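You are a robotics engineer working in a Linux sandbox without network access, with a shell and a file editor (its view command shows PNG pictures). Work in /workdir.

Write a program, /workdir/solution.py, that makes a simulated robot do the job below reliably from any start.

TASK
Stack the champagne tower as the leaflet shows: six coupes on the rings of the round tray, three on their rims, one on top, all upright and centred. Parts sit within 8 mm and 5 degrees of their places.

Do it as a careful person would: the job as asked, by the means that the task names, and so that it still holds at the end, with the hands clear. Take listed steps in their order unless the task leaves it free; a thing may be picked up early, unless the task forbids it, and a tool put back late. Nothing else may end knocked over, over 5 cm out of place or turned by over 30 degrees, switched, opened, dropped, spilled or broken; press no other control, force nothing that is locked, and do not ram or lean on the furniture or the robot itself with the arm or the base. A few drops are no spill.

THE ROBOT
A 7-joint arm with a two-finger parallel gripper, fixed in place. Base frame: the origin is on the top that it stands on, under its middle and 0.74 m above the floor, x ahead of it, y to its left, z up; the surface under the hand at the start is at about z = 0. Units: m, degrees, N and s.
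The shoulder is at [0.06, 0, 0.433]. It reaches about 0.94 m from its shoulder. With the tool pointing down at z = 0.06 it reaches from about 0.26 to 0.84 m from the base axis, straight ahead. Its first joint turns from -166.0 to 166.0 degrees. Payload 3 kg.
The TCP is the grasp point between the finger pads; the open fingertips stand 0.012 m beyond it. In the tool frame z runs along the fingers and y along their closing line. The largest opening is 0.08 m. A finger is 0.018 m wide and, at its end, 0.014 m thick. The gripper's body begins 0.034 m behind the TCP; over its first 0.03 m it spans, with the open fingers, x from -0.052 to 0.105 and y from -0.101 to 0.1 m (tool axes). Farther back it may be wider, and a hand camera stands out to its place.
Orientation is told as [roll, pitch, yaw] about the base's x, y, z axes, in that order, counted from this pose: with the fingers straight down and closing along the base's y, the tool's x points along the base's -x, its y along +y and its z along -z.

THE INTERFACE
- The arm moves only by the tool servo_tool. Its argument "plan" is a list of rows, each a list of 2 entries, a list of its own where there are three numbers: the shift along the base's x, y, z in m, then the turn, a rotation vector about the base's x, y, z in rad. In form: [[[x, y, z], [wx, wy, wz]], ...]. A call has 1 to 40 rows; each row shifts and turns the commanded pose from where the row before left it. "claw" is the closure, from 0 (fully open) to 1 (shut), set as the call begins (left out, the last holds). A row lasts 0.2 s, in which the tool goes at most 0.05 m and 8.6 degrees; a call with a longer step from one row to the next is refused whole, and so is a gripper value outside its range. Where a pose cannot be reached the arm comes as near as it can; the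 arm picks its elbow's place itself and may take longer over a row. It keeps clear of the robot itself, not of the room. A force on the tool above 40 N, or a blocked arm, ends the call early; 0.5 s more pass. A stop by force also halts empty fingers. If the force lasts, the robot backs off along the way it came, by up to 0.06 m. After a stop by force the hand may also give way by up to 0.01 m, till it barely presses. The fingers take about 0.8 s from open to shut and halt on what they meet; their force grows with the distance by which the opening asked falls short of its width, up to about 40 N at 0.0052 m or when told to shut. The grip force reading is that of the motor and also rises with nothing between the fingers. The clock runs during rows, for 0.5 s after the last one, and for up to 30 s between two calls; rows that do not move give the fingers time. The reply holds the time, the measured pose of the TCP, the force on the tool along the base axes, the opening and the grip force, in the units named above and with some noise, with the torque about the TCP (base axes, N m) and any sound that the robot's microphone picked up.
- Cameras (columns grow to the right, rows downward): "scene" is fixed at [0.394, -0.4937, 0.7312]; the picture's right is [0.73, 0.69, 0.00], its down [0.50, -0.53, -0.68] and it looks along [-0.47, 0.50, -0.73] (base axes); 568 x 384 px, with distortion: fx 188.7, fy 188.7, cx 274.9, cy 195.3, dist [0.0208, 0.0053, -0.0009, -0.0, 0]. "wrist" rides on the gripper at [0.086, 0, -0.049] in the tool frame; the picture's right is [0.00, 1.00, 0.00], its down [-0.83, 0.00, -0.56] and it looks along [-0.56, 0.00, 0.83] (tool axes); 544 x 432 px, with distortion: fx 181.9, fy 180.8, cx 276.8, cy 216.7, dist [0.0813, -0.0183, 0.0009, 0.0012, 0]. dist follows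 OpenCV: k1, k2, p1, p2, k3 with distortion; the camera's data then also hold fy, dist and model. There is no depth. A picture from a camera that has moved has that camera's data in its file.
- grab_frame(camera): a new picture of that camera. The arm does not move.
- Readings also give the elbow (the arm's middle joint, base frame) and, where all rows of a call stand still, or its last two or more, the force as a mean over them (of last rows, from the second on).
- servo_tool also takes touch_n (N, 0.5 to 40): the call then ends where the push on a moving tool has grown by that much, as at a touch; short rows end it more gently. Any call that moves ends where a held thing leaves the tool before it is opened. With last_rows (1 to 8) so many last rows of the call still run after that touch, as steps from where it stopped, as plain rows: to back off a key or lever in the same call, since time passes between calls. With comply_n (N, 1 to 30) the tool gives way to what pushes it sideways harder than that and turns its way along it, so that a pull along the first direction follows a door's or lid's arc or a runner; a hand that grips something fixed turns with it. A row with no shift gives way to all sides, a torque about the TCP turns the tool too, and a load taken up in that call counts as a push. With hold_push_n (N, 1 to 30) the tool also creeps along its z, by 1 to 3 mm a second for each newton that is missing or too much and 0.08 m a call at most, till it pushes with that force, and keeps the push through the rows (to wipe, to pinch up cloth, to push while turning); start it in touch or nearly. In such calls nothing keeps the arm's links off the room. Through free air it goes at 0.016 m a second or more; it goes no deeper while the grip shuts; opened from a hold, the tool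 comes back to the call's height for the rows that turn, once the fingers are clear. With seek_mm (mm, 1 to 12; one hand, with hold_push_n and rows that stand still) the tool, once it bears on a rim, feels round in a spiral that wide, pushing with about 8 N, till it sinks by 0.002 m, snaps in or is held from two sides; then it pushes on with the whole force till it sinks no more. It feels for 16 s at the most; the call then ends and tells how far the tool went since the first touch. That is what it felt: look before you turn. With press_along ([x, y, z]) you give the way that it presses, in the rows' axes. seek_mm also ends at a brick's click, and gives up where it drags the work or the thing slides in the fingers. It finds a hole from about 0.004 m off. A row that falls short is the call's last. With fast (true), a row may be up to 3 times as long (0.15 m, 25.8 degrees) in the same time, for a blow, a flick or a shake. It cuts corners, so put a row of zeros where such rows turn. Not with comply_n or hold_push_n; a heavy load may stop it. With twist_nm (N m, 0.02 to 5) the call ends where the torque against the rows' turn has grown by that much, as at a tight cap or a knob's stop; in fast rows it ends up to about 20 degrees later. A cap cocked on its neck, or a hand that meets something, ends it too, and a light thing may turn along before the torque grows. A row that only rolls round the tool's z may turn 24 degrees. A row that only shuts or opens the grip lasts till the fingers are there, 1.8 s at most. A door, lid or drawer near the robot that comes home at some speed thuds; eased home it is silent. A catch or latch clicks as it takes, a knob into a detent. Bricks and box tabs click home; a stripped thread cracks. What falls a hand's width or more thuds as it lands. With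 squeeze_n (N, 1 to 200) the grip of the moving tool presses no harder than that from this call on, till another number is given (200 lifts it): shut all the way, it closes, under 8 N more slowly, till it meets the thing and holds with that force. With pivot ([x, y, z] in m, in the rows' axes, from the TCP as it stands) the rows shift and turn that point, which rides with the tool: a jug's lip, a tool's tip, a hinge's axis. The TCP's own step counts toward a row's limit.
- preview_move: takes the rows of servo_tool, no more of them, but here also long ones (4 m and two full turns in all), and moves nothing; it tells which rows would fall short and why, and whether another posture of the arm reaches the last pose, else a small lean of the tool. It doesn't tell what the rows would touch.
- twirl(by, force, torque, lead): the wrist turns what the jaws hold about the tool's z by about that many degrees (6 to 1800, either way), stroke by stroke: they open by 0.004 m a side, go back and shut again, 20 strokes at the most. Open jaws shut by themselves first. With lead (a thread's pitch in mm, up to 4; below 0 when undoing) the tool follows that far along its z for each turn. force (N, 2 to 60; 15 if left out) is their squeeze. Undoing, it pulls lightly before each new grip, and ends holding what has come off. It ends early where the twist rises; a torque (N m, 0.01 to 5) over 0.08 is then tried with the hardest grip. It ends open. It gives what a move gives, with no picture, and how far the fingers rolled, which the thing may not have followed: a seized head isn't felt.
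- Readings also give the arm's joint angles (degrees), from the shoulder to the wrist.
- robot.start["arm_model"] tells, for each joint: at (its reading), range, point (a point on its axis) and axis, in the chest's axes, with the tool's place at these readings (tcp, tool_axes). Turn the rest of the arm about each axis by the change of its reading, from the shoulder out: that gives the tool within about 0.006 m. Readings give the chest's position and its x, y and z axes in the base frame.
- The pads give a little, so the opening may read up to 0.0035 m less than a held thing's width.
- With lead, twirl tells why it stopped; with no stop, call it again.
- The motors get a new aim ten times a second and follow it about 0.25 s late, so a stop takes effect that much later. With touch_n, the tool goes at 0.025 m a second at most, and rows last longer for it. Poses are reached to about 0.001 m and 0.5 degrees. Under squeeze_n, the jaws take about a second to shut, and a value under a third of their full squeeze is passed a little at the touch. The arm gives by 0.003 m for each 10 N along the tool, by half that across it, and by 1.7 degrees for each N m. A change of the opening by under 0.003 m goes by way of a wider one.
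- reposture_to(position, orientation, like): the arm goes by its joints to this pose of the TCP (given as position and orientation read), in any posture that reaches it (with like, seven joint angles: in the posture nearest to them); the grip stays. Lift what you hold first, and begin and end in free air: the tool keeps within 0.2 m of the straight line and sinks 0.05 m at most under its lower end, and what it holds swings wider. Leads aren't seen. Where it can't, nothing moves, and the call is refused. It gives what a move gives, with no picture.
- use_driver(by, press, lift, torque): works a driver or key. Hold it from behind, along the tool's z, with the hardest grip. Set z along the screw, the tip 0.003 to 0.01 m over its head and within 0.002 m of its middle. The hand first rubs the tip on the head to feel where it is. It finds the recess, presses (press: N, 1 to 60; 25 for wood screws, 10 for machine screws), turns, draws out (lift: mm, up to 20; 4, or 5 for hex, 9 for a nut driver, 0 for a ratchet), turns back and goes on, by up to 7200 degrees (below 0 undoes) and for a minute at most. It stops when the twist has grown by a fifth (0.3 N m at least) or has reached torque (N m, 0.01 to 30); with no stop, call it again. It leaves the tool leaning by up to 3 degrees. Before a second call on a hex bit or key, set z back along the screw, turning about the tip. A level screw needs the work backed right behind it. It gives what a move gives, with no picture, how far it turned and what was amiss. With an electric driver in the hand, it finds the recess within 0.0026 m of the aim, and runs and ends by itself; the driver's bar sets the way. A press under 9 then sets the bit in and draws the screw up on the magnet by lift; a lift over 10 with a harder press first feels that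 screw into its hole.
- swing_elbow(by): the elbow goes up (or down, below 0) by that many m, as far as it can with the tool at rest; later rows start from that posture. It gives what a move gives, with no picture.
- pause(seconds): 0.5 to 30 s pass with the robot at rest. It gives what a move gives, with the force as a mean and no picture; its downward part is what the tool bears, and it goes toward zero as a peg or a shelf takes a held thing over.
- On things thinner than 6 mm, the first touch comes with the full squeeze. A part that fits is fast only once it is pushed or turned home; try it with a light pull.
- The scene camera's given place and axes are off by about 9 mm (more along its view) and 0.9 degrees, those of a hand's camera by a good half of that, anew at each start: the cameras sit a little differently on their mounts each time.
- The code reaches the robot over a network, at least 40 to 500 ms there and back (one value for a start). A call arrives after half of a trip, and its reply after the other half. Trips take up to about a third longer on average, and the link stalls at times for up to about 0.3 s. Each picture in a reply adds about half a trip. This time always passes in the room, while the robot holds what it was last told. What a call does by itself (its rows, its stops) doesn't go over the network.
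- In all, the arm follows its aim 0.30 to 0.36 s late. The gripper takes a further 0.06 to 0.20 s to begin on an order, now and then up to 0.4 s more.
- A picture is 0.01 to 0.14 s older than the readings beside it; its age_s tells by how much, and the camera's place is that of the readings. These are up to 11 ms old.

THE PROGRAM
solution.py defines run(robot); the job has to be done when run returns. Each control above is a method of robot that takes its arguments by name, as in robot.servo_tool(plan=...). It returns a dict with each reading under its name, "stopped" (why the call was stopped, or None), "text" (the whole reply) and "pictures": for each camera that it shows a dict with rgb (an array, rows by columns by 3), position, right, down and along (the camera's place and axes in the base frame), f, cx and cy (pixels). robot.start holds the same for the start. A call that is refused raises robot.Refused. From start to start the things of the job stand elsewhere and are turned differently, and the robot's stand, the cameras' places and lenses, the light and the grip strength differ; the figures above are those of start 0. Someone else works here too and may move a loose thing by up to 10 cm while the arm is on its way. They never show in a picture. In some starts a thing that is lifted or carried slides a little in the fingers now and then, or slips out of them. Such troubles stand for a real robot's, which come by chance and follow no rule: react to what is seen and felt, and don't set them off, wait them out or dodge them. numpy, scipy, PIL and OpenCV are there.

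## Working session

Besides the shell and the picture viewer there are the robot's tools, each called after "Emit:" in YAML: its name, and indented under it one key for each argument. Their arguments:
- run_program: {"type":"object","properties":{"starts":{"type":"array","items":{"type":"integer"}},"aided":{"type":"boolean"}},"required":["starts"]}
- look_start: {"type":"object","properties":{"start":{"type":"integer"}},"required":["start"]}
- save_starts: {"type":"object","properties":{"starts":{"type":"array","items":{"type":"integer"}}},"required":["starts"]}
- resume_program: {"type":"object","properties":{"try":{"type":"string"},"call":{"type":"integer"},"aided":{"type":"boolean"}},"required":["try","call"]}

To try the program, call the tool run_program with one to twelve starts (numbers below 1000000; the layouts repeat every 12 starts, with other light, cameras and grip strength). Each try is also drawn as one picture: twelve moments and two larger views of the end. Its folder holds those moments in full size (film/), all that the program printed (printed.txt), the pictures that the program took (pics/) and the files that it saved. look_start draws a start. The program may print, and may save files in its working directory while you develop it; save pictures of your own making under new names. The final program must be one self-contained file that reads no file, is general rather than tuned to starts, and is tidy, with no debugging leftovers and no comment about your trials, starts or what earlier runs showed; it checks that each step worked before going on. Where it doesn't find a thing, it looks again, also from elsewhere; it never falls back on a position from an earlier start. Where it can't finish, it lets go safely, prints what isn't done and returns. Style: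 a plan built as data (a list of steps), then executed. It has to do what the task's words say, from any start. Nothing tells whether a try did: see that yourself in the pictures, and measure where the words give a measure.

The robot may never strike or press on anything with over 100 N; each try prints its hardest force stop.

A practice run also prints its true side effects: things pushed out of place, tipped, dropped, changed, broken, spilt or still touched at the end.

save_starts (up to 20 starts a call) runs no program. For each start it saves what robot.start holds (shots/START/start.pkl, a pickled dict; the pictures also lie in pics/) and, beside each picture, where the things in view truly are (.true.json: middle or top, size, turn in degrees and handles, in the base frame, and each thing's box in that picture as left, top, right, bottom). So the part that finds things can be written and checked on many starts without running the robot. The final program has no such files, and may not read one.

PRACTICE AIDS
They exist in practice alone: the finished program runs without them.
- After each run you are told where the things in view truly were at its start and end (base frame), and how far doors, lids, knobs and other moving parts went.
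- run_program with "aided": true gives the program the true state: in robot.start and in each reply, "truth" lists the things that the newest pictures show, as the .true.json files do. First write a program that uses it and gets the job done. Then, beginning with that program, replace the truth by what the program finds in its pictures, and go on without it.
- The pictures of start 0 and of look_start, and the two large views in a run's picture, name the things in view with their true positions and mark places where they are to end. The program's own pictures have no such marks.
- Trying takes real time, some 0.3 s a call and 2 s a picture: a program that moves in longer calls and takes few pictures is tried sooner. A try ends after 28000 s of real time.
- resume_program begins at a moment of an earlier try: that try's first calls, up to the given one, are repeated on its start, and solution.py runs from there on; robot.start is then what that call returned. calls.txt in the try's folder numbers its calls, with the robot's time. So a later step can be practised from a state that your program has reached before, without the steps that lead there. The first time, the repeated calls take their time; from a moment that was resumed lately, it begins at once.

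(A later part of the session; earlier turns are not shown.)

```bash
cd /workdir/dev && cat p3.py
```

```text
# -------------------------------------------------------------------------------------- planning

Grip = namedtuple("Grip", "held way_out cost")  # the coupe, and the way off it, in the tool's frame
Transfer = namedtuple("Transfer", "source target grip pick_axes put_axes")

HOVER = 0.045                       # the hand looks at a coupe from this far off its grip
LIFT = 0.03
OVER_RIMS = 0.025                   # a carried foot passes this far over what is under it
LOOKOUT_HEIGHT = 0.38


def hand_outline():
    """Points on the fingers, the body, the camera and the flange, in the tool's frame."""
    def block(xs, ys, zs):
        return np.stack(np.meshgrid(xs, ys, zs), axis=-1).reshape(-1, 3)

    across = np.linspace(-0.1, 0.1, 9)
    flange = 0.055 * heading(np.arange(0.0, 360.0, 45.0))
    return np.vstack([block([-0.009, 0.009], [-0.026, -0.011, 0.011, 0.026], [0.012]),
                      block([-0.011, 0.011], [-0.034, 0.034], [-0.015]),
                      block([-0.03, 0.03], across, [-0.034, -0.1]),
                      block([-0.052], across, [-0.045]),
                      block([0.067, 0.105], [-0.022, 0.022], [-0.034, -0.07]),
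                      *(flange - depth * UP for depth in (0.14, 0.2, 0.27, 0.33))])


HAND = hand_outline()
UNDER_WRIST = np.vstack([0.085 * heading(np.arange(0.0, 360.0, 60.0)) - 0.07 * UP, -0.115 * UP])


def wrist_of(poses):
    """The wrist, told from the shoulder, and the way from it to the hand's axis.

    The arm is taken to lie in one plane with the fingers.
    """
    fingers = poses.axes[..., 2]
    flange = poses.position - HAND_LENGTH * fingers - SHOULDER
    offset = unit(flange - dot(flange, fingers)[..., None] * fingers)
    return flange - WRIST_OFFSET * offset, offset


def outline(poses, held=None):
    """For each of one or more poses, points on the wrist, the hand and the coupe that it holds."""
    points = [HAND]
    if held is not None:
        points += [ring_points(Ring(None, held.foot + height * held.axis, held.axis, radius), 10)
                   for height, radius in ((0.0, FOOT_RADIUS), (0.065, 0.037), (COUPE_HEIGHT, COUPE_RADIUS))]
    hand = poses.position[..., None, :] + np.vstack(points) @ np.swapaxes(poses.axes, -1, -2)
    return np.concatenate([hand, SHOULDER + wrist_of(poses)[0][..., None, :] + UNDER_WRIST], axis=-2)


def raised(pose, height):
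    return Pose(pose.position + height * UP, pose.axes)


def drawn_out(pose, grip, distance):
    return Pose(pose.position + pose.axes @ grip.way_out * distance, pose.axes)


def held_in(pose, coupe):
    return Coupe((coupe.foot - pose.position) @ pose.axes, coupe.axis @ pose.axes)


def hanging(pose, held):
    return Coupe(pose.position + pose.axes @ held.foot, pose.axes @ held.axis)


def holding_pose(coupe, held, axes):
    """The tool's pose, as near to these axes as can be, that brings the held coupe to this place."""
    axes = Rotation.align_vectors([coupe.axis], [axes @ held.axis])[0].as_matrix() @ axes
    return Pose(coupe.foot - axes @ held.foot, axes)


def poses_round(coupe, held):
    """All such poses round the coupe's axis in which the fingers point more or less down."""
    turns = turn(np.radians(np.arange(0.0, 360.0, 7.5))[:, None] * coupe.axis)
    axes = turns @ holding_pose(coupe, held, FINGERS_DOWN).axes
    axes = axes[axes[:, 2, 2] < -0.5]
    return Pose(coupe.foot - axes @ held.foot, axes)


def bite(held):
    """Where the fingers have a held coupe: how far over its foot, and how far from its axis."""
    return np.array([-held.foot @ held.axis, np.linalg.norm(np.cross(held.foot, held.axis))])


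def pinch_at(edge, inward, closing, lean):
    """A grip over an edge of an upright coupe at the origin, leaning along that edge (degrees)."""
    cos, sin = np.cos(np.radians(lean)), np.sin(np.radians(lean))
    fingers = cos * inward + sin * np.cross(closing, inward)
    depth = 0.0165 - 0.012 * cos - 0.009 * abs(sin)
    pose = Pose(edge + depth * inward, np.stack([np.cross(closing, fingers), closing, fingers], axis=-1))
    return Grip(held_in(pose, Coupe(np.zeros(3), UP)), -inward @ pose.axes, (lean / 25.0) ** 2)


def wall_grips(leans):
    slant = turn(np.radians([0.0, WALL_SLANT, 0.0]))
    rim = np.array([WALL_RADIUS, 0.0, COUPE_HEIGHT])
    return [pinch_at(rim, -slant[:, 2], side * slant[:, 0], lean) for side in (1, -1) for lean in leans]


UPRIGHT_GRIPS = wall_grips((0.0, 12.0, 22.0, 32.0, 40.0))
RIGHTING_GRIPS = [grip._replace(cost=0.0) for grip in wall_grips((-30.0, -37.0, -44.0))]
FOOT_GRIPS = [pinch_at(np.array([FOOT_RADIUS, 0.0, 0.002]), -heading(0.0), side * UP, 0.0)._replace(cost=4.0)
              for side in (1, -1)]


def to_polar(pose):
    """Distance from the base, bearing, height, roll, pitch, and the yaw against the bearing."""
    offset = pose.position - SHOULDER
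    roll, pitch, yaw = Rotation.from_matrix(pose.axes @ FINGERS_DOWN).as_euler("xyz", degrees=True).T
    twist = wrap(yaw - bearing(offset) - 45.0) + 45.0
    return np.stack([apart(offset, 0), bearing(offset), pose.position[..., 2], roll, pitch, twist], axis=-1)


def from_polar(polar):
    distance, angle, height, roll, pitch, twist = np.asarray(polar, float).T
    position = SHOULDER * [1, 1, 0] + distance[..., None] * heading(angle) + height[..., None] * UP
    angles = np.stack([roll, pitch, twist + angle], axis=-1)
    return Pose(position, Rotation.from_euler("xyz", angles, degrees=True).as_matrix() @ FINGERS_DOWN)


def beyond(value, limit, scale):
    """A cost that grows from 0 at the limit to 1 one scale past it."""
    return np.maximum((value - limit) / scale, 0.0) ** 2


def strain(poses):
    """The cost of poses that bring the arm's joints near their ends, or its elbow far aside."""
    fingers = poses.axes[..., 2]
    wrist, offset = wrist_of(poses)
    span = np.linalg.norm(wrist, axis=-1)
    at_wrist = np.arccos(np.clip((span**2 + FOREARM**2 - UPPER_ARM**2) / (2 * span * FOREARM), -1, 1))
    bend = np.degrees(np.arctan2(dot(wrist, offset), dot(wrist, fingers)) - at_wrist) - FOREARM_KINK
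    swing = np.degrees(np.arccos(np.clip(dot(np.cross(offset, fingers), unit(np.cross(UP, wrist))), -1, 1)))
    twist = wrap(bearing(-np.einsum("...i,...ij->...j", offset, poses.axes)) - 45.0) + 45.0
    return (beyond(span, 0.25, -0.015) + beyond(span, 0.67, 0.025) + beyond(bend, 5.0, -12.0)
            + beyond(swing, 22.0, 15.0) + beyond(twist, -75.0, -15.0) + beyond(twist, 170.0, 15.0)
            + (twist / 140.0) ** 2)


class Table:
    """What is known to stand round the robot."""

    WAYS = heading(np.arange(0.0, 360.0, 15.0))

    def __init__(self):
        self.tray = self.leaflet = None
        self.feet, self.fallen, self.ever_seen = [], [], []

    def update(self, views):
        """Takes the coupes from the views; one that is hidden by those that it bears is still there."""
        known, self.feet = self.feet, count_coupes(views, self.tray, self.feet)
        self.feet += [foot for foot in known if self.covered(foot) and stands_apart(foot, self.feet)]
        self.fallen = find_fallen(views, self.tray, self.feet, self.fallen) if len(self.feet) < len(SLOTS) else []
        self.ever_seen += self.feet

    def add(self, coupe):
        if upright(coupe):
            self.feet.append(coupe.foot)
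        else:
            self.fallen.append(coupe)

    def remove(self, coupe):
        self.feet = [foot for foot in self.feet if foot is not coupe.foot]
        self.fallen = [other for other in self.fallen if other is not coupe]

    def obstacles(self, but=None):
        """The feet of the coupes; a fallen one counts as two that stand at its ends."""
        ends = [(coupe.foot + length * coupe.axis) * [1, 1, 0]
                for coupe in self.fallen if coupe.foot is not but for length in (0.01, 0.08)]
        return [foot for foot in self.feet if foot is not but] + ends

    def mark(self, slot):
        return tower_places(self.tray)[slot[0]][slot[1]]

    def place(self, slot):
        """Where a coupe is set: a hair outside its mark, as the rims all but touch."""
        mark = self.mark(slot)
        return mark + (0.015, 0.03, 0.0)[slot[0]] * np.append(mark[:2] - self.tray[:2], 0.0)

    def covered(self, foot):
        return any(apart(foot, other) < 2 * COUPE_RADIUS and other[2] > foot[2] + 0.05 for other in self.feet)

    def settled(self, foot, slot):
        """Whether a coupe stands well enough on a mark; one that bears others is left if it may be."""
        return np.linalg.norm(foot - self.mark(slot)) < (1.6 if self.covered(foot) else 1.0) * TOLERANCE

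    def open_slots(self):
        """The marks without a coupe: tier by tier, those with a coupe in the way first, then the nearest."""
        slots = [slot for slot in SLOTS if not any(self.settled(foot, slot) for foot in self.feet)]
        return sorted(slots, key=lambda slot: (slot[0], not self.in_the_way(slot), apart(self.mark(slot), SHOULDER)))

    def spare(self):
        return [foot for foot in self.feet if not any(self.settled(foot, slot) for slot in SLOTS)]

    def in_the_way(self, slot):
        return [foot for foot in self.spare() if np.linalg.norm(foot - self.mark(slot)) < 2 * COUPE_RADIUS]

    def clearance(self, points, obstacles):
        """How far points lie from the table, the coupes, the tray, the leaflet and the robot's stand."""
        height = points[..., 2]
        gaps = [height, np.maximum(PLATE[0] - points, points - PLATE[1]).max(axis=-1),
                apart(points, SHOULDER) - COLUMN_RADIUS]
        gaps += [np.maximum(apart(points, foot) - COUPE_RADIUS, height - foot[2] - COUPE_HEIGHT)
                 for foot in obstacles]
        if self.tray is not None:
            gaps.append(np.maximum(apart(points[..., :2], self.tray[:2]) - TRAY_RADIUS, height - TRAY_EDGE))
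        if self.leaflet is not None:
            edge, into = self.leaflet
            depth = (points - edge) @ into
            beside = np.abs((points - edge) @ np.cross(UP, into)) - LEAFLET_WIDTH / 2
            before = 0.9 * (height * LEAFLET_SETBACK / LEAFLET_HEIGHT - depth)
            gaps.append(np.max([beside, before, height - LEAFLET_HEIGHT], axis=0) - 0.012)
            gaps.append(LEAFLET_DEPTH - depth)
        return np.min(gaps, axis=0)

    def overhang(self, points):
        """How far points reach out of the area of the job; other things and walls stand beyond it."""
        if self.tray is None:
            return np.zeros(points.shape[:-1])
        tray = self.WAYS[:, :2] @ self.tray[:2]
        extents = np.max([self.WAYS @ foot + COUPE_RADIUS for foot in self.ever_seen] + [tray + TRAY_RADIUS], axis=0)
        low, high = extents + 0.04, np.max([extents + 0.01, tray + 0.33, self.WAYS @ SHOULDER + 0.3], axis=0)
        return (points @ self.WAYS.T - np.where(points[..., 2:] < 0.21, low, high)).max(axis=-1)

    def crowding(self, poses, obstacles, held=None):
        """The cost of poses in which the hand or its coupe comes near things or strays outside."""
        points = outline(poses, held)
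        gap = self.clearance(points, obstacles).min(axis=1)
        return (beyond(gap, 0.014, -0.005) + beyond(gap, 0.04, -0.04)
                + beyond(self.overhang(points).max(axis=1), 0.0, 0.02))

    def easiest(self, coupe, grip, but, count):
        """The cost and the tool's axes of the easiest ways to have a coupe here, and to rise from there."""
        poses = poses_round(coupe, grip.held)
        lift = HOVER if coupe.foot[2] > 2 * COUPE_HEIGHT else COUPE_HEIGHT + OVER_RIMS
        crowding = [self.crowding(way, self.obstacles(but)) for way in (poses, drawn_out(poses, grip, HOVER))]
        costs = np.maximum(*crowding) + np.maximum(strain(poses), strain(raised(poses, lift)))
        return [(costs[index], poses.axes[index]) for index in np.argsort(costs)[:count]]

    def pairings(self, sources, targets, grips, but):
        """Ways to bring any of the sources to any of the targets, each with its cost."""
        options = []
        for grip in grips:
            picks = [(cost, source, axes)
                     for source in sources for cost, axes in self.easiest(source, grip, source.foot, 2)]
            puts = [(cost, target, axes) for target in targets for cost, axes in self.easiest(target, grip, but, 3)]
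            options += [(grip.cost + pick_cost + put_cost + 3.0 * apart(source.foot, target.foot),
                         Transfer(source, target, grip, pick_axes, put_axes))
                        for pick_cost, source, pick_axes in picks for put_cost, target, put_axes in puts]
        return options

    def transfers(self, slot):
        """Ways to fill a slot; a coupe that is in its way goes first."""
        place = self.place(slot)
        blocking = min(self.in_the_way(slot), key=lambda foot: apart(foot, place), default=None)
        feet = self.spare() if blocking is None else [blocking]
        sources = [Coupe(foot, UP) for foot in feet if not self.covered(foot)]
        return self.pairings(sources, [Coupe(place, UP)], UPRIGHT_GRIPS, blocking)

    def vacant(self, feet, but=None):
        """Whether there is room for a coupe on these spots of the table."""
        rims = feet * [1, 1, 0] + 0.07 * UP
        return (self.clearance(rims, self.obstacles(but)) > 0.058) & (self.overhang(rims) < -0.065)

    def refuge(self, pose, held, source):
        """A free spot for a held coupe that is nearer than the place it came from, or None."""
        foot = hanging(pose, held).foot
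        spots = Grid(foot, 0.16, 0.02).at(0.0).reshape(-1, 3)
        spots = spots[self.vacant(spots) & (apart(spots, foot) < apart(source.foot, foot) - 0.03)]
        first = holding_pose(Coupe(np.zeros(3), UP), held, pose.axes)
        poses = Pose(first.position + spots, np.broadcast_to(first.axes, (len(spots), 3, 3)))
        spots = spots[self.crowding(poses, self.obstacles()) + strain(poses) < 2.0]
        return Coupe(spots[apart(spots, foot).argmin()], UP) if len(spots) and upright(source) else None

    def rescues(self, fallen, limit):
        """Ways to stand a fallen coupe up on a free spot, or else to lay it where that can be done."""
        def ease(coupe, grips):
            return min([cost for grip in grips for cost, _ in self.easiest(coupe, grip, fallen.foot, 1)] + [np.inf])

        def handy(coupe):
            ends = np.array([coupe.foot, coupe.foot + COUPE_HEIGHT * coupe.axis])
            return self.vacant(ends, fallen.foot).all() and ease(coupe, RIGHTING_GRIPS[2::3]) < 1.5

        spots = Grid(self.tray, 0.5, 0.04).at(0.0).reshape(-1, 3)
        spots = spots[self.vacant(spots, fallen.foot)]
        spots = spots[np.argsort(apart(spots, fallen.foot) + RANDOM.uniform(0.0, 0.4, len(spots)))]
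        options = self.pairings([fallen], [Coupe(spot, UP) for spot in spots[:40]], RIGHTING_GRIPS, fallen.foot)
        if ease(fallen, FOOT_GRIPS) < limit:
            laid = [lying(spot - COUPE_HEIGHT / 2 * heading(angle), angle)
                    for spot in spots[:80] for angle in RANDOM.uniform(0.0, 36.0) + np.arange(0.0, 360.0, 36.0)]
            options += self.pairings([fallen], list(filter(handy, laid)), FOOT_GRIPS, fallen.foot)
        return [(cost, transfer) for cost, transfer in options if cost - transfer.grip.cost < limit]

    def route(self, start, end, held=None, but=None):
        """Poses that lead round the base from start to over end, and down to it.

        A coupe is carried low for as long as the way is clear; the empty hand rises early.
        """
        first, last = to_polar(start), to_polar(end)
        shares = np.linspace(0.0, 1.0, 25)
        lowest = max(first[2], last[2])
        levels = [lowest] + [level for level in (0.208, 0.25, 0.3, 0.34, 0.39) if level > lowest]
        obstacles, options = self.obstacles(but), []
        needed = max(strain(start), strain(end))
        delay = 1.0 - 0.7 * shares if held else 1.0 + 0.5 * shares

        def costs(polar):
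            poses = from_polar(polar)
            return self.crowding(poses, obstacles, held) + np.maximum(strain(poses) - needed, 0)

        for bulge in (0.0, 0.05, -0.05, 0.11, -0.12, -0.2):
            low = first + shares[:, None] * (last - first)
            low[:, 0] += bulge * np.sin(np.pi * shares)
            low[:, 2] = first[2]
            before = np.maximum.accumulate(costs(low) * (shares > 0))
            for level in levels:
                high = low + (level - first[2]) * np.eye(6)[2]
                after = np.maximum.accumulate(costs(high)[::-1])[::-1]
                total = np.maximum(before, after) + 20.0 * (level - first[2]) * delay + 5.0 * abs(bulge)
                rise = total.argmin()
                options.append((total[rise], np.vstack([low[:rise + 1], high[rise:]])))
        polar = min(options, key=lambda option: option[0])[1]
        gaps = self.clearance(outline(from_polar(polar), held), obstacles).min(axis=1)
        if gaps.min() < min(gaps[0], 0.0):
            raise Setback("there is no clear way")
        return [from_polar(row) for row in polar[1:]] + [end]

    def area(self):
        """Points at the height of a rim, wherever a coupe may stand round the tray."""
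        points = Grid(self.tray, 0.5, 0.08).at(COUPE_HEIGHT).reshape(-1, 3)
        return points[(apart(points[:, :2], self.tray[:2]) < 0.5) & (self.clearance(points, []) > 0.03)]

    def high_poses(self):
        """Poses high over the table that keep well off the walls."""
        middle = bearing(np.append(self.tray[:2], 0.0) - SHOULDER) + RANDOM.uniform(-6.0, 6.0)
        polar = np.stack(np.meshgrid(np.linspace(0.33, 0.65, 5), middle + np.arange(-60.0, 61.0, 12.0),
                                     LOOKOUT_HEIGHT, 0.0, (0.0, 12.0, 24.0), np.arange(-60.0, 61.0, 30.0)),
                         axis=-1).reshape(-1, 6)
        poses = from_polar(polar)
        return from_polar(polar[self.crowding(poses, self.feet) + strain(poses) < 0.6])

    def room(self, poses):
        """How much room there is round the hand in these poses."""
        points = outline(poses)
        return np.minimum(self.clearance(points, self.obstacles()), 0.05 - self.overhang(points)).min(axis=-1)

    def open_air(self):
        poses = self.high_poses()
        best = self.room(poses).argmax()
        return Pose(poses.position[best], poses.axes[best])

    def lookouts(self, lens, targets, count):
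        """High poses from which the hand camera shows the targets from several sides."""
        poses = self.high_poses()
        free = np.ones(len(poses.position), bool)
        shown = lens.shows(np.einsum("nki,nij->nkj", targets - poses.position[:, None], poses.axes))
        cameras = poses.position + poses.axes @ lens.position
        wanted, chosen = np.ones(len(targets)), []
        while len(chosen) < count and free.any():
            best = np.argmax(np.where(free, shown @ wanted, -1.0))
            wanted *= 0.25 ** shown[best]
            free &= apart(cameras, cameras[best]) > 0.1
            chosen.append(Pose(poses.position[best], poses.axes[best]))
        return sorted(chosen, key=lambda pose: bearing(pose.position - SHOULDER))


def over_tray(tray):
    """Lookouts that keep the hand close over the tray, turned so that the camera's mount shows."""
    offset = np.append(tray[:2], 0.0) - SHOULDER
    out = unit(offset * [1, 1, 0])
    poses = []
    for ahead, aside, pitch, twist in ((-0.15, 0.0, 0, 0), (0.02, 0.14, 18, -50), (0.08, 0.0, 24, 0),
                                       (0.02, -0.14, 18, 50), (-0.05, 0.0, 12, 90)):
        spot = offset + ahead * out + aside * np.cross(UP, out)
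        poses.append(from_polar([np.clip(apart(spot, 0), 0.3, 0.66), bearing(spot), LOOKOUT_HEIGHT, 0.0, pitch, twist]))
    return poses
```

Emit:
run_program:
  starts: [1,3,4,5,11,12]
  aided: true

```text
start 1: the program ran to its end; ended at 1039 s after 497 calls; force stops 0; side effects: none; picture: runs/021_start1/film.png
truly, at the start (base frame, m): tower tray middle [0.476, -0.311, 0.008], turned -180.0 degrees; champagne coupe middle [0.555, -0.096, 0.045], turned -157.0 degrees; champagne coupe middle [0.686, -0.31, 0.045], turned -174.0 degrees; champagne coupe middle [0.686, -0.416, 0.045], turned -178.0 degrees; champagne coupe middle [0.749, -0.207, 0.045], turned 173.0 degrees; champagne coupe middle [0.819, -0.422, 0.045], turned -167.0 degrees; champagne coupe middle [0.233, -0.161, 0.045], turned 162.0 degrees; champagne coupe middle [0.229, -0.305, 0.045], turned -170.0 degrees; champagne coupe middle [0.234, -0.426, 0.045], turned -177.0 degrees; champagne coupe middle [0.092, -0.261, 0.045], turned 148.0 degrees; champagne coupe middle [0.082, -0.391, 0.045], turned -169.0 degrees; leaflet middle [0.46, -0.582, 0.133], turned 180.0 degrees
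truly, at the end (base frame, m): tower tray middle [0.476, -0.311, 0.008], turned -180.0 degrees; champagne coupe middle [0.476, -0.213, 0.05], turned -174.0 degrees; champagne coupe middle [0.562, -0.361, 0.05], turned 85.0 degrees; champagne coupe middle [0.433, -0.286, 0.05], turned -134.0 degrees; champagne coupe middle [0.519, -0.287, 0.05], turned -143.0 degrees; champagne coupe middle [0.52, -0.338, 0.14], turned 27.0 degrees; champagne coupe middle [0.432, -0.335, 0.14], turned 142.0 degrees; champagne coupe middle [0.392, -0.131, 0.036], turned 46.0 degrees; champagne coupe middle [0.391, -0.361, 0.05], turned -176.0 degrees; champagne coupe middle [0.477, -0.261, 0.14], turned -128.0 degrees; champagne coupe middle [0.476, -0.361, 0.05], turned -154.0 degrees
Setback: injected slide
Setback: the coupe is no longer where it was
Setback: injected slide
Setback: stopped in row 11: the held thing left the tool; the commanded pose is now the m
Setback: injected drop
Setback: the coupe slid in the fingers
Setback: stopped in row 22: the held thing left the tool; the commanded pose is now the m
Setback: injected slide
Setback: injected slide
Setback: no coupe for the next place is in reach
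Setback: no coupe for the next place is in reach
Setback: no coupe for the next place is in reach
Setback: no coupe for the next place is in reach
Setback: no coupe for the next place is in reach
Setback: no coupe for the next place is in reach
Setback: no coupe for the next place is in reach
Setback: no coupe for the next place is in reach
Setback: no coupe for the next place is in reach
Setback: no coupe for the next place is in reach
Not done: no coupe stands well at these places (tier, number): [(2, 0)]

start 3: the program ran to its end; ended at 893 s after 479 calls; force stops 0; side effects: none; picture: runs/021_start3/film.png
truly, at the start (base frame, m): tower tray middle [0.547, 0.103, 0.008], turned -137.0 degrees; champagne coupe middle [0.628, 0.324, 0.045], turned -125.0 degrees; champagne coupe middle [0.711, 0.258, 0.045], turned -135.0 degrees; champagne coupe middle [0.78, 0.193, 0.045], turned -137.0 degrees; champagne coupe middle [0.709, 0.426, 0.045], turned -102.0 degrees; champagne coupe middle [0.835, 0.33, 0.045], turned -113.0 degrees; champagne coupe middle [0.257, 0.048, 0.045], turned -106.0 degrees; champagne coupe middle [0.387, -0.049, 0.045], turned -145.0 degrees; champagne coupe middle [0.461, -0.117, 0.045], turned -135.0 degrees; champagne coupe middle [0.255, -0.116, 0.045], turned -127.0 degrees; champagne coupe middle [0.379, -0.234, 0.045], turned -123.0 degrees; leaflet middle [0.737, -0.086, 0.133], turned -135.0 degrees; gin miniature middle [0.247, -0.339, 0.051], turned -135.0 degrees; gold-rimmed flute middle [0.184, -0.262, 0.072], turned -135.0 degrees; champagne piccolo middle [0.184, -0.403, 0.095], turned -135.0 degrees; gold-rimmed flute middle [0.113, -0.332, 0.072], turned -135.0 degrees
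truly, at the end (base frame, m): tower tray middle [0.547, 0.103, 0.008], turned -137.0 degrees; champagne coupe middle [0.478, 0.174, 0.05], turned 160.0 degrees; champagne coupe middle [0.562, 0.151, 0.05], turned -177.0 degrees; champagne coupe middle [0.581, 0.067, 0.05], turned -95.0 degrees; champagne coupe middle [0.534, 0.054, 0.14], turned -70.0 degrees; champagne coupe middle [0.595, 0.115, 0.14], turned 97.0 degrees; champagne coupe middle [0.548, 0.103, 0.23], turned -120.0 degrees; champagne coupe middle [0.5, 0.091, 0.05], turned -84.0 degrees; champagne coupe middle [0.518, 0.008, 0.05], turned -151.0 degrees; champagne coupe middle [0.513, 0.139, 0.14], turned -32.0 degrees; champagne coupe middle [0.642, 0.127, 0.05], turned -98.0 degrees; leaflet middle [0.737, -0.086, 0.133], turned -135.0 degrees
Setback: injected slide
Setback: injected slide
Setback: the coupe slid in the fingers
Setback: injected drop
Setback: the coupe is no longer where it was
Setback: injected slide
Setback: injected slide
Setback: the coupe does not stand on its mark
The tower stands.

start 4: the program ran to its end; ended at 858 s after 499 calls; force stops 0; side effects: none; picture: runs/021_start4/film.png
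truly, at the start (base frame, m): tower tray middle [0.552, 0.108, 0.008], turned -137.0 degrees; champagne coupe middle [0.637, 0.337, 0.045], turned -138.0 degrees; champagne coupe middle [0.723, 0.26, 0.045], turned -131.0 degrees; champagne coupe middle [0.787, 0.185, 0.045], turned -134.0 degrees; champagne coupe middle [0.71, 0.447, 0.045], turned -145.0 degrees; champagne coupe middle [0.823, 0.376, 0.045], turned -132.0 degrees; champagne coupe middle [0.27, 0.031, 0.045], turned -134.0 degrees; champagne coupe middle [0.364, -0.036, 0.045], turned -132.0 degrees; champagne coupe middle [0.453, -0.116, 0.045], turned -152.0 degrees; champagne coupe middle [0.275, -0.112, 0.045], turned -123.0 degrees; champagne coupe middle [0.383, -0.228, 0.045], turned -114.0 degrees
truly, at the end (base frame, m): tower tray middle [0.552, 0.108, 0.008], turned -137.0 degrees; champagne coupe middle [0.601, 0.118, 0.14], turned -120.0 degrees; champagne coupe middle [0.566, 0.155, 0.05], turned -85.0 degrees; champagne coupe middle [0.523, 0.013, 0.05], turned -139.0 degrees; champagne coupe middle [0.538, 0.059, 0.14], turned -140.0 degrees; champagne coupe middle [0.552, 0.107, 0.23], turned 90.0 degrees; champagne coupe middle [0.517, 0.143, 0.14], turned 179.0 degrees; champagne coupe middle [0.504, 0.097, 0.05], turned -64.0 degrees; champagne coupe middle [0.484, 0.179, 0.05], turned -105.0 degrees; champagne coupe middle [0.648, 0.128, 0.05], turned -54.0 degrees; champagne coupe middle [0.585, 0.072, 0.05], turned -122.0 degrees; leaflet middle [0.737, -0.086, 0.133], turned -135.0 degrees
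Setback: injected slide
Setback: injected slide
Setback: the coupe is no longer where it was
Setback: injected drop
Setback: injected slide
Setback: a coupe still lies on its side
Setback: injected slide
The tower stands.

start 5: the program ran to its end; ended at 879 s after 500 calls; force stops 0; side effects: none; picture: runs/021_start5/film.png
truly, at the start (base frame, m): tower tray middle [0.467, -0.295, 0.008], turned -179.0 degrees; champagne coupe middle [0.679, -0.188, 0.045], turned -175.0 degrees; champagne coupe middle [0.687, -0.332, 0.045], turned 177.0 degrees; champagne coupe middle [0.685, -0.43, 0.045], turned 180.0 degrees; champagne coupe middle [0.806, -0.218, 0.045], turned -146.0 degrees; champagne coupe middle [0.803, -0.389, 0.045], turned -175.0 degrees; champagne coupe middle [0.215, -0.145, 0.045], turned 164.0 degrees; champagne coupe middle [0.245, -0.326, 0.045], turned 161.0 degrees; champagne coupe middle [0.235, -0.43, 0.045], turned 180.0 degrees; champagne coupe middle [0.112, -0.263, 0.045], turned -175.0 degrees; champagne coupe middle [0.096, -0.371, 0.045], turned 174.0 degrees
truly, at the end (base frame, m): tower tray middle [0.467, -0.295, 0.008], turned -179.0 degrees; champagne coupe middle [0.464, -0.197, 0.05], turned -151.0 degrees; champagne coupe middle [0.507, -0.27, 0.05], turned 100.0 degrees; champagne coupe middle [0.468, -0.346, 0.05], turned -83.0 degrees; champagne coupe middle [0.466, -0.295, 0.23], turned 57.0 degrees; champagne coupe middle [0.509, -0.321, 0.14], turned 41.0 degrees; champagne coupe middle [0.423, -0.32, 0.14], turned 169.0 degrees; champagne coupe middle [0.423, -0.272, 0.05], turned 139.0 degrees; champagne coupe middle [0.383, -0.346, 0.05], turned 151.0 degrees; champagne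 coupe middle [0.464, -0.245, 0.14], turned -134.0 degrees; champagne coupe middle [0.552, -0.343, 0.05], turned -112.0 degrees; leaflet middle [0.46, -0.582, 0.133], turned 180.0 degrees
Setback: injected slide
Setback: injected slide
Setback: the coupe is no longer where it was
Setback: injected drop
Setback: injected slide
Setback: injected slide
Setback: no coupe for the next place is in reach
Setback: a coupe still lies on its side
The tower stands.

start 11: the program ran to its end; ended at 639 s after 402 calls; force stops 0; side effects: none; picture: runs/021_start11/film.png
truly, at the start (base frame, m): tower tray middle [0.307, -0.057, 0.008], turned -91.0 degrees; champagne coupe middle [0.21, 0.18, 0.045], turned -90.0 degrees; champagne coupe middle [0.312, 0.159, 0.045], turned -100.0 degrees; champagne coupe middle [0.423, 0.157, 0.045], turned -81.0 degrees; champagne coupe middle [0.248, 0.3, 0.045], turned -71.0 degrees; champagne coupe middle [0.466, 0.309, 0.045], turned -100.0 degrees; champagne coupe middle [0.201, -0.27, 0.045], turned -99.0 degrees; champagne coupe middle [0.32, -0.265, 0.045], turned -90.0 degrees; champagne coupe middle [0.426, -0.271, 0.045], turned -85.0 degrees; champagne coupe middle [0.266, -0.375, 0.045], turned -90.0 degrees; champagne coupe middle [0.404, -0.385, 0.045], turned -96.0 degrees; leaflet middle [0.582, -0.04, 0.133], turned -90.0 degrees
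truly, at the end (base frame, m): tower tray middle [0.307, -0.057, 0.008], turned -91.0 degrees; champagne coupe middle [0.256, -0.056, 0.14], turned -164.0 degrees; champagne coupe middle [0.283, -0.014, 0.05], turned -73.0 degrees; champagne coupe middle [0.208, -0.055, 0.05], turned -49.0 degrees; champagne coupe middle [0.358, 0.028, 0.05], turned -92.0 degrees; champagne coupe middle [0.306, -0.057, 0.23], turned -54.0 degrees; champagne coupe middle [0.332, -0.015, 0.14], turned -40.0 degrees; champagne coupe middle [0.28, -0.099, 0.05], turned -167.0 degrees; champagne coupe middle [0.356, -0.058, 0.05], turned -137.0 degrees; champagne coupe middle [0.331, -0.101, 0.14], turned -91.0 degrees; champagne coupe middle [0.355, -0.144, 0.05], turned -21.0 degrees; leaflet middle [0.582, -0.04, 0.133], turned -90.0 degrees
Setback: injected slide
Setback: injected slide
Setback: injected drop
Setback: injected slide
Setback: injected slide
The tower stands.

start 12: the program ran to its end; ended at 849 s after 411 calls; force stops 0; side effects: none; picture: runs/021_start12/film.png
truly, at the start (base frame, m): tower tray middle [0.299, -0.039, 0.008], turned -84.0 degrees; champagne coupe middle [0.226, 0.185, 0.045], turned -90.0 degrees; champagne coupe middle [0.326, 0.196, 0.045], turned -96.0 degrees; champagne coupe middle [0.43, 0.185, 0.045], turned -90.0 degrees; champagne coupe middle [0.25, 0.311, 0.045], turned -105.0 degrees; champagne coupe middle [0.406, 0.309, 0.045], turned -96.0 degrees; champagne coupe middle [0.155, -0.277, 0.045], turned -89.0 degrees; champagne coupe middle [0.279, -0.27, 0.045], turned -80.0 degrees; champagne coupe middle [0.43, -0.265, 0.045], turned -90.0 degrees; champagne coupe middle [0.226, -0.374,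 0.045], turned -90.0 degrees; champagne coupe middle [0.43, -0.372, 0.045], turned -86.0 degrees; leaflet middle [0.582, -0.04, 0.133], turned -90.0 degrees
truly, at the end (base frame, m): tower tray middle [0.299, -0.039, 0.008], turned -84.0 degrees; champagne coupe middle [0.34, 0.048, 0.05], turned -151.0 degrees; champagne coupe middle [0.278, -0.086, 0.05], turned -110.0 degrees; champagne coupe middle [0.27, -0.001, 0.05], turned -27.0 degrees; champagne coupe middle [0.249, -0.046, 0.14], turned -109.0 degrees; champagne coupe middle [0.322, 0.005, 0.14], turned -35.0 degrees; champagne coupe middle [0.058, -0.297, 0.036], turned -76.0 degrees; champagne coupe middle [0.2, -0.049, 0.05], turned -108.0 degrees; champagne coupe middle [0.349, -0.036, 0.05], turned 15.0 degrees; champagne coupe middle [0.327, -0.08, 0.14], turned -86.0 degrees; champagne coupe middle [0.356, -0.12, 0.05], turned 4.0 degrees; leaflet middle [0.582, -0.04, 0.133], turned -90.0 degrees
Setback: injected slide
Setback: injected slide
Setback: injected drop
Setback: injected slide
Setback: no coupe for the next place is in reach
Setback: no coupe for the next place is in reach
Setback: no coupe for the next place is in reach
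Setback: no coupe for the next place is in reach
Setback: no coupe for the next place is in reach
Setback: no coupe for the next place is in reach
Setback: no coupe for the next place is in reach
Setback: no coupe for the next place is in reach
Setback: no coupe for the next place is in reach
Setback: no coupe for the next place is in reach
Not done: no coupe stands well at these places (tier, number): [(2, 0)]
```

```bash
cd /workdir && grep -nE "SETBACK|refuge|CHOOSE|INJECT|NEW|survey|TEXT" runs/021_start1/log.txt | cut -c1-260 | head -120
```

```text
11:#11 survey 10 ((0 0) (0 5) (0 1) (0 4) (0 3) (0 2) (1 0) (1 1) (1 2) (2 0)) ()
12:#12 CHOOSE (0 0.4242 [ 0.5554 -0.0955 0. ] [ 0.4763 -0.2126 0.005 ] 0 [ 0.5 -15.2 0.1 10. 0. -7.3] [ 0.5 -31.7 0.1 10. 0. -5.8]) 600
31:#30 CHOOSE (0 0.8915 [ 0.6869 -0.31 0. ] [ 0.4337 -0.2864 0.005 ] 0 [ 0.7 -28.5 0.1 10. 0. -46.5] [ 0.5 -42.1 0.1 10. 0. -2.9]) 540
42:#42 INJECT slide
43:#42 SETBACK injected slide (0.475 -0.3238 0.1153) 0.0042
44:#42 refuge None
54:#56 survey 10 ((0 5) (0 1) (0 4) (0 3) (0 2) (1 0) (1 1) (1 2) (2 0)) ([0.2 0.8])
55:#57 CHOOSE (0 0.895 [ 0.688 -0.3093 0. ] [ 0.4337 -0.2864 0.005 ] 0 [ 0.7 -28.4 0.1 10. 0. -46.6] [ 0.5 -42.1 0.1 10. 0. -2.9]) 540
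58:#59  NEW champagne coupe (0.782 -0.309 0.045) 0
60:#59 SETBACK the coupe is no longer where it was (0.6438 -0.3198 0.1311) 0.0222
67:#69 survey 10 ((0 5) (0 1) (0 4) (0 3) (0 2) (1 0) (1 1) (1 2) (2 0)) ([-0.3 1. ])
68:#70 CHOOSE (0 0.971 [ 0.6873 -0.4167 0. ] [ 0.4337 -0.2864 0.005 ] 0 [ 0.7 -35.6 0.1 10. 0. -46.9] [ 0.5 -42.1 0.1 10. 0. 4.6]) 540
93:#91 CHOOSE (0 0.8958 [ 0.2334 -0.4261 0. ] [ 0.391 -0.3602 0.005 ] 0 [ 0.5 -63.6 0.1 -10. 0. -26.4] [ 0.5 -44.3 0.1 -10. 0. -45.7]) 480
96:#93  NEW gin miniature (-0.065 -0.415 0.051) 0
102:#98 INJECT slide
103:#98 SETBACK injected slide (0.2718 -0.4268 0.1155) 0.0047
104:#98 refuge None
114:#112 survey 10 ((0 1) (0 4) (0 3) (0 2) (1 0) (1 1) (1 2) (2 0)) ([0.5 0.6] [-0.1 -0.3])
115:#113 CHOOSE (0 0.9078 [ 0.2334 -0.4273 0. ] [ 0.391 -0.3602 0.005 ] 0 [ 0.5 -63.7 0.1 -10. 0. -26.3] [ 0.5 -44.3 0.1 -10. 0. -45.7]) 480
140:#137 CHOOSE (0 1.001 [ 0.7516 -0.2067 0. ] [ 0.5189 -0.2864 0.005 ] 0 [ 0.7 -18.9 0.1 10. 0. -41.1] [ 0.6 -35.8 0.1 10. 0. 20.8]) 420
165:#160 CHOOSE (0 1.277 [ 0.2281 -0.3055 0. ] [ 0.4762 -0.3602 0.005 ] 0.2304 [ 0.3 -55. 0.1 -10.2 11.8 8.9] [ 0.6 -39.2 0.1 -10.2 11.8 -66.9]) 360
176:#171  TEXT servo_tool stopped in row 11: the held thing left the tool; the commanded pose is now the measured one (0.4036 -0.3477 0.2086) 0 (-38.6 18.5 -6.5 128.4 1.5 48.3 35.5)
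177:#171 SETBACK stopped in row 11: the held thing left the tool; the commanded pose is now the measured one (0.4036 -0.3477 0.2086) 0
179:#175  NEW champagne coupe (0.392 -0.131 0.036) 84
185:#181 survey 9 ((0 3) (0 2) (1 0) (1 1) (1 2) (2 0)) ([-0.5 1.3] [-1.6 -1.4] [2.2 0.7] [-0.8 0.6])
186:#182 CHOOSE (0 1.327 [ 0.7835 -0.3092 0. ] [ 0.4762 -0.3602 0.005 ] 0 [ 0.8 -25.4 0.1 10. 0. -34.6] [ 0.6 -44.8 0.1 10. 0. 7.3]) 300
194:#191 INJECT drop
195:#194 SETBACK injected drop (0.7488 -0.328 0.1761) 0.0397
197:#198  NEW champagne coupe (0.813 -0.345 0.045) 0
198:#198  NEW champagne coupe (0.821 -0.424 0.045) 0
199:#198  NEW gold-rimmed flute (-0.055 -0.315 0.072) 0
205:#204 survey 9 ((0 3) (0 2) (1 0) (1 1) (1 2) (2 0)) ([0.1 0.7] [-1.4 -1.7] [2.8 0.3] [-0.3 0.1])
206:#205 CHOOSE (0 1.582 [ 0.082 -0.3913 0. ] [ 0.4762 -0.3602 0.005 ] 0 [ 0.4 -81.6 0.1 -10. 0. -23.4] [ 0.6 -38.4 0.1 -10. 0. -51.6]) 300
209:#207  NEW champagne piccolo (-0.155 -0.415 0.095) 0
210:#207  NEW garnish dish (-0.12 -0.21 0.005) 0
233:#227 CHOOSE (0 1.858 [ 0.8156 -0.3449 0. ] [ 0.5615 -0.3603 0.005 ] 0 [ 0.8 -23.9 0.1 -10. 0. 76.4] [ 0.6 -32.2 0.1 -10. 0. -5.3]) 240
234:#229  TEXT swing_elbow out of reach, approached as far as the arm can: row 1 (0.7787 -0.3162 0.1297) 0.0226 (-26.9 62.7 5 67.8 -10.4 40.5 -69.8)
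242:#238 SETBACK the coupe slid in the fingers (0.7842 -0.3203 0.1162) 0.0031
243:#238 refuge None
244:#239  TEXT servo_tool stopped in row 22: the held thing left the tool; the commanded pose is now the measured one (0.7691 -0.3157 0.2055) 0 (-27.9 51.9 5.8 76 -10.7 42.4 -70.3)
245:#239 SETBACK stopped in row 22: the held thing left the tool; the commanded pose is now the measured one (0.7691 -0.3157 0.2055) 0
246:#243  TEXT swing_elbow out of reach, approached as far as the arm can: row 1 (0.291 -0.3386 0.3794) 0.0221 (-38.8 -12.6 -23.8 138.5 14.9 68.4 46.6)
248:#244  NEW champagne coupe (0.792 -0.362 0.049) 9
249:#244  NEW champagne coupe (0.823 -0.426 0.046) 2
255:#250 survey 9 ((0 2) (1 0) (1 1) (1 2) (2 0)) ([-0.6 1.1] [-1.6 -1.8] [-0.8 -2.3] [2.4 0.1] [-1.1 0.4])
256:#251 CHOOSE (0 1.115 [ 0.7924 -0.357 0. ] [ 0.5615 -0.3603 0.005 ] 0 [ 0.8 -25.1 0.1 -10. 0. 70.1] [ 0.6 -32.8 0.1 -10. 0. -34.7]) 240
263:#259  NEW champagne coupe (0.826 -0.426 0.045) 0
268:#261 INJECT slide
269:#261 SETBACK injected slide (0.5994 -0.3356 0.1162) 0.0046
270:#261 refuge ([ 0.6698 -0.3972 0. ] [0. 0. 1.])
274:#269  TEXT swing_elbow out of reach, approached as far as the arm can: row 1 (0.3337 -0.3055 0.3797) 0.0225 (-20.3 -14.2 -34.7 138.9 12.8 67.5 48.6)
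276:#270  NEW champagne coupe (0.67 -0.397 0.045) 0
277:#272  TEXT swing_elbow out of reach, approached as far as the arm can: row 1 (0.4549 -0.2898 0.3813) 0.0225 (-13.1 1.8 -30.1 123 20.7 71.8 43.7)
279:#275  TEXT swing_elbow out of reach, approached as far as the arm can: row 1 (0.5847 -0.383 0.3796) 0.0225 (-30.8 29.9 -14.2 83.9 25.8 83.5 45.2)
284:#278 survey 9 ((0 2) (1 0) (1 1) (1 2) (2 0)) ([-0.2 0.6] [-1.8 -1.9] [-0.5 -2.7] [ 2.4 -0.1] [-0.7 -0.1])
285:#279 CHOOSE (0 0.4992 [ 0.6705 -0.3975 0. ] [ 0.5615 -0.3603 0.005 ] 0 [ 0.7 -30.1 0.1 -10. 0. 0.1] [ 0.6 -32.2 0.1 -10. 0. -5.3]) 240
310:#302  TEXT swing_elbow out of reach, approached as far as the arm can: row 1 (0.3447 -0.2943 0.3798) 0.0223 (-28.6 -13 -24.4 138.9 15 68 46.6)
317:#309 survey 9 ((1 0) (1 1) (1 2) (2 0)) ([-0.2 0.7] [-1.4 -2.1] [ 2. -2.] [-0.3 -2.9] [1.8 0.1] [-0.5 -0.5])
318:#310 CHOOSE (0 1.439 [ 0.092 -0.2607 0. ] [ 0.4763 -0.2611 0.095 ] 0.2304 [ 0.3 -75.6 0.1 -10.2 11.8 -30.5] [ 0.5 -27.6 0.2 -10.2 11.8 4.1]) 180
319:#312  TEXT swing_elbow out of reach, approached as far as the arm can: row 1 (0.1366 -0.2738 0.133) 0.0223 (-34.5 12.4 -33.1 164.2 16.3 21.9 21.3)
322:#313  NEW lemon spiral (-0.092 -0.21 0.013) 30
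323:#313  NEW gold-rimmed flute (-0.155 -0.315 0.072) 0
342:#330 CHOOSE (0 1.607 [ 0.2329 -0.1611 0. ] [ 0.433 -0.3359 0.095 ] 0.7744 [ 0.2 -51.8 0.1 10.8 21.6 23.9] [ 0.5 -46.4 0.2 10.8 21.6 -4.1]) 120
343:#332  TEXT swing_elbow out of reach, approached as far as the arm can: row 1 (0.2082 -0.1999 0.1324) 0.0221 (-21.3 11 -28 164.7 14 30.4 -33.9)
351:#339 INJECT slide
352:#339 SETBACK injected slide (0.2126 -0.1932 0.1182) 0.0051
353:#339 refuge None
357:#346  TEXT swing_elbow out of reach, approached as far as the arm can: row 1 (0.2092 -0.1985 0.1317) 0.022 (-20.3 11.1 -28.4 164.7 13.7 30.4 -32.3)
358:#348  TEXT swing_elbow out of reach, approached as far as the arm can: row 1 (0.5149 -0.3437 0.3813) 0.022 (-20.7 16.1 -24.7 105.1 25.6 77.5 42.3)
365:#355 survey 9 ((1 1) (1 2) (2 0)) ([0.2 0.8] [-1.3 -1.8] [ 1.7 -1.2] [ 0.1 -2.5] [ 2.7 -0.2] [-0.2 0.1] [0.7 1.5])
366:#356 CHOOSE (0 1.618 [ 0.2315 -0.1598 0. ] [ 0.433 -0.3359 0.095 ] 0.7744 [ 0.2 -51.9 0.1 10.8 21.6 24. ] [ 0.5 -46.4 0.2 10.8 21.6 -4.1]) 120
367:#358  TEXT swing_elbow out of reach, approached as far as the arm can: row 1 (0.2056 -0.1984 0.1317) 0.022 (-19.2 11.3 -30 164.9 15.8 30.6 -35.2)
388:#378  TEXT swing_elbow out of reach, approached as far as the arm can: row 1 (0.3973 -0.3619 0.2273) 0.0227 (-39 20.1 -11.3 122.1 15.7 60.2 -8.4)
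392:#380 CHOOSE (0 5.674 [ 0.8276 -0.427 0. ] [ 0.5195 -0.336 0.095 ] 1.638 [ 0.8 -30.8 0.1 -11.7 31.5 124.9] [ 0.6 -32.6 0.2 -11.7 31.5 -30.7]) 60
416:#405  TEXT swing_elbow out of reach, approached as far as the arm can: row 1 (0.3063 -0.3277 0.3807) 0.022 (-32.4 -13.2 -27.6 138.6 14.3 68.2 47)
418:#408  TEXT swing_elbow out of reach, approached as far as the arm can: row 1 (0.4294 -0.3222 0.3796) 0.022 (-25.3 1.7 -22.6 123.3 20.5 71.3 43.8)
424:#413 survey 9 ((2 0)) ([-0.2 0.7] [-1.2 -2.3] [ 1.4 -2.5] [ 0.6 -2.9] [ 1.1 -1.2] [-0.7 -0.2] [0.6 0.8] [-1.7 -0.7] [ 1.8 -3. ])
425:#413 SETBACK no coupe for the next place is in reach (0.4515 -0.1203 0.3796) 0.022
426:#415  TEXT swing_elbow out of reach, approached as far as the arm can: row 1 (0.2894 -0.3398 0.3802) 0.022 (-37.2 -13 -25.8 138.7 14.8 68.1 47.1)
433:#422 survey 9 ((2 0)) ([0.1 1. ] [-1.1 -2.2] [ 2.3 -0.7] [-0.3 -3.5] [2. 0.1] [-0.6 -0.3] [0.8 1. ] [-1.7 -0.7] [ 2.1 -2.9])
434:#422 SETBACK no coupe for the next place is in reach (0.445 -0.1416 0.3796) 0.022
436:#426  TEXT swing_elbow out of reach, approached as far as the arm can: row 1 (0.4059 -0.3454 0.3795) 0.022 (-21.9 -6.9 -22.7 134.1 -3.6 52.4 -57.6)
442:#431 survey 9 ((2 0)) ([0. 1.2] [-1.2 -1.8] [ 2.6 -1.6] [-0.5 -2. ] [1.8 0.5] [-0.6 -0.1] [0.4 1.2] [-1.3 -0.5] [ 1.9 -2.8])
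443:#431 SETBACK no coupe for the next place is in reach (0.5383 -0.3097 0.3805) 0.022
444:#433  TEXT swing_elbow out of reach, approached as far as the arm can: row 1 (0.3341 -0.3042 0.3805) 0.022 (-31.7 -13 -23.3 138.8 15 68.1 46.3)
451:#440 survey 9 ((2 0)) ([-0. 1.2] [-1.6 -1.1] [ 2.8 -1.2] [-0.3 -1.8] [2. 1.4] [-0.8 0.4] [0.9 1.7] [-1.7 0.6] [ 1.9 -2.9])
452:#440 SETBACK no coupe for the next place is in reach (0.5214 -0.3334 0.38) 0.022
453:#442  TEXT swing_elbow out of reach, approached as far as the arm can: row 1 (0.3212 -0.3162 0.3797) 0.022 (-31.6 -12.9 -25.9 138.7 15 68.1 46.9)
460:#449 survey 9 ((2 0)) ([-0.3 0.8] [-1.1 -2.3] [ 1.5 -2.3] [-0.3 -3.1] [1.7 0.2] [ 0. -1.1] [0.8 1. ] [-1.7 -0.9] [ 2. -3.2])
461:#449 SETBACK no coupe for the next place is in reach (0.4571 -0.1017 0.3797) 0.022
468:#457 survey 9 ((2 0)) ([-0.5 0.5] [-1.4 -1.8] [ 2.7 -1.5] [ 0.5 -1.7] [1.2 0.3] [-0.2 0.3] [0.5 1.3] [-2.1 -0.3] [ 2. -3.])
469:#457 SETBACK no coupe for the next place is in reach (0.5632 -0.2634 0.3806) 0.022
470:#459  TEXT swing_elbow out of reach, approached as far as the arm can: row 1 (0.3155 -0.3183 0.3805) 0.022 (-33 -13.4 -25.2 139 14.5 68.1 46.9)
477:#466 survey 9 ((2 0)) ([-0.6 0.4] [-1.3 -1.8] [ 2.4 -1.4] [ 0.2 -1.7] [0.9 0.8] [0.5 0.9] [0.4 1.2] [-1.8 -0.3] [ 1.9 -3. ])
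478:#466 SETBACK no coupe for the next place is in reach (0.5663 -0.2613 0.3794) 0.022
479:#468  TEXT swing_elbow out of reach, approached as far as the arm can: row 1 (0.351 -0.2879 0.3793) 0.022 (-23.6 -15.3 -22.7 140.5 0.1 64.3 29.7)
481:#471  TEXT swing_elbow out of reach, approached as far as the arm can: row 1 (0.409 -0.344 0.3802) 0.022 (-17.7 -7.1 -26.5 134 -3.9 52.3 -27.3)
483:#474  TEXT swing_elbow out of reach, approached as far as the arm can: row 1 (0.4095 -0.3436 0.3802) 0.022 (-22.6 1.9 -28.9 123.1 21 71.6 43.3)
488:#477 survey 9 ((2 0)) ([0.4 1.5] [-0.6 -2. ] [ 1.8 -0.8] [-0.3 -2.9] [2.3 0.6] [-0.4 0.4] [1. 1.6] [-1.5 -0.9] [ 2. -2.8])
489:#477 SETBACK no coupe for the next place is in reach (0.4732 -0.263 0.3803) 0.022
490:#479  TEXT swing_elbow out of reach, approached as far as the arm can: row 1 (0.2901 -0.3376 0.38) 0.022 (-28.5 -14.5 -33.8 139.1 12.3 67.5 49.1)
492:#482  TEXT swing_elbow out of reach, approached as far as the arm can: row 1 (0.4153 -0.3393 0.3789) 0.022 (-21.1 2.3 -29.6 122.8 21.1 71.7 43.1)
498:#487 survey 9 ((2 0)) ([0.2 1.1] [-1.1 -2.2] [ 2. -0.9] [ 0. -3.5] [2.4 0.9] [-0.4 0. ] [0.9 1.1] [-1.5 -0.7] [ 2.2 -3. ])
499:#487 SETBACK no coupe for the next place is in reach (0.4459 -0.1385 0.3808) 0.022
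500:#489  TEXT swing_elbow out of reach, approached as far as the arm can: row 1 (0.3227 -0.3156 0.3814) 0.022 (-27 -13.6 -30.1 138.6 13.9 67.9 47.7)
502:#492  TEXT swing_elbow out of reach, approached as far as the arm can: row 1 (0.4453 -0.3018 0.3802) 0.022 (-19.8 1.8 -25.2 123.2 20.7 71.7 43.7)
508:#497 survey 9 ((2 0)) ([-0.1 0.8] [-1. -2.4] [ 1.3 -2.8] [-0.2 -3.4] [ 1.6 -0.3] [-0.4 -0.8] [0.8 1.1] [-1.6 -0.8] [ 2. -3.3])
509:#497 SETBACK no coupe for the next place is in reach (0.4577 -0.1003 0.3791) 0.022
```

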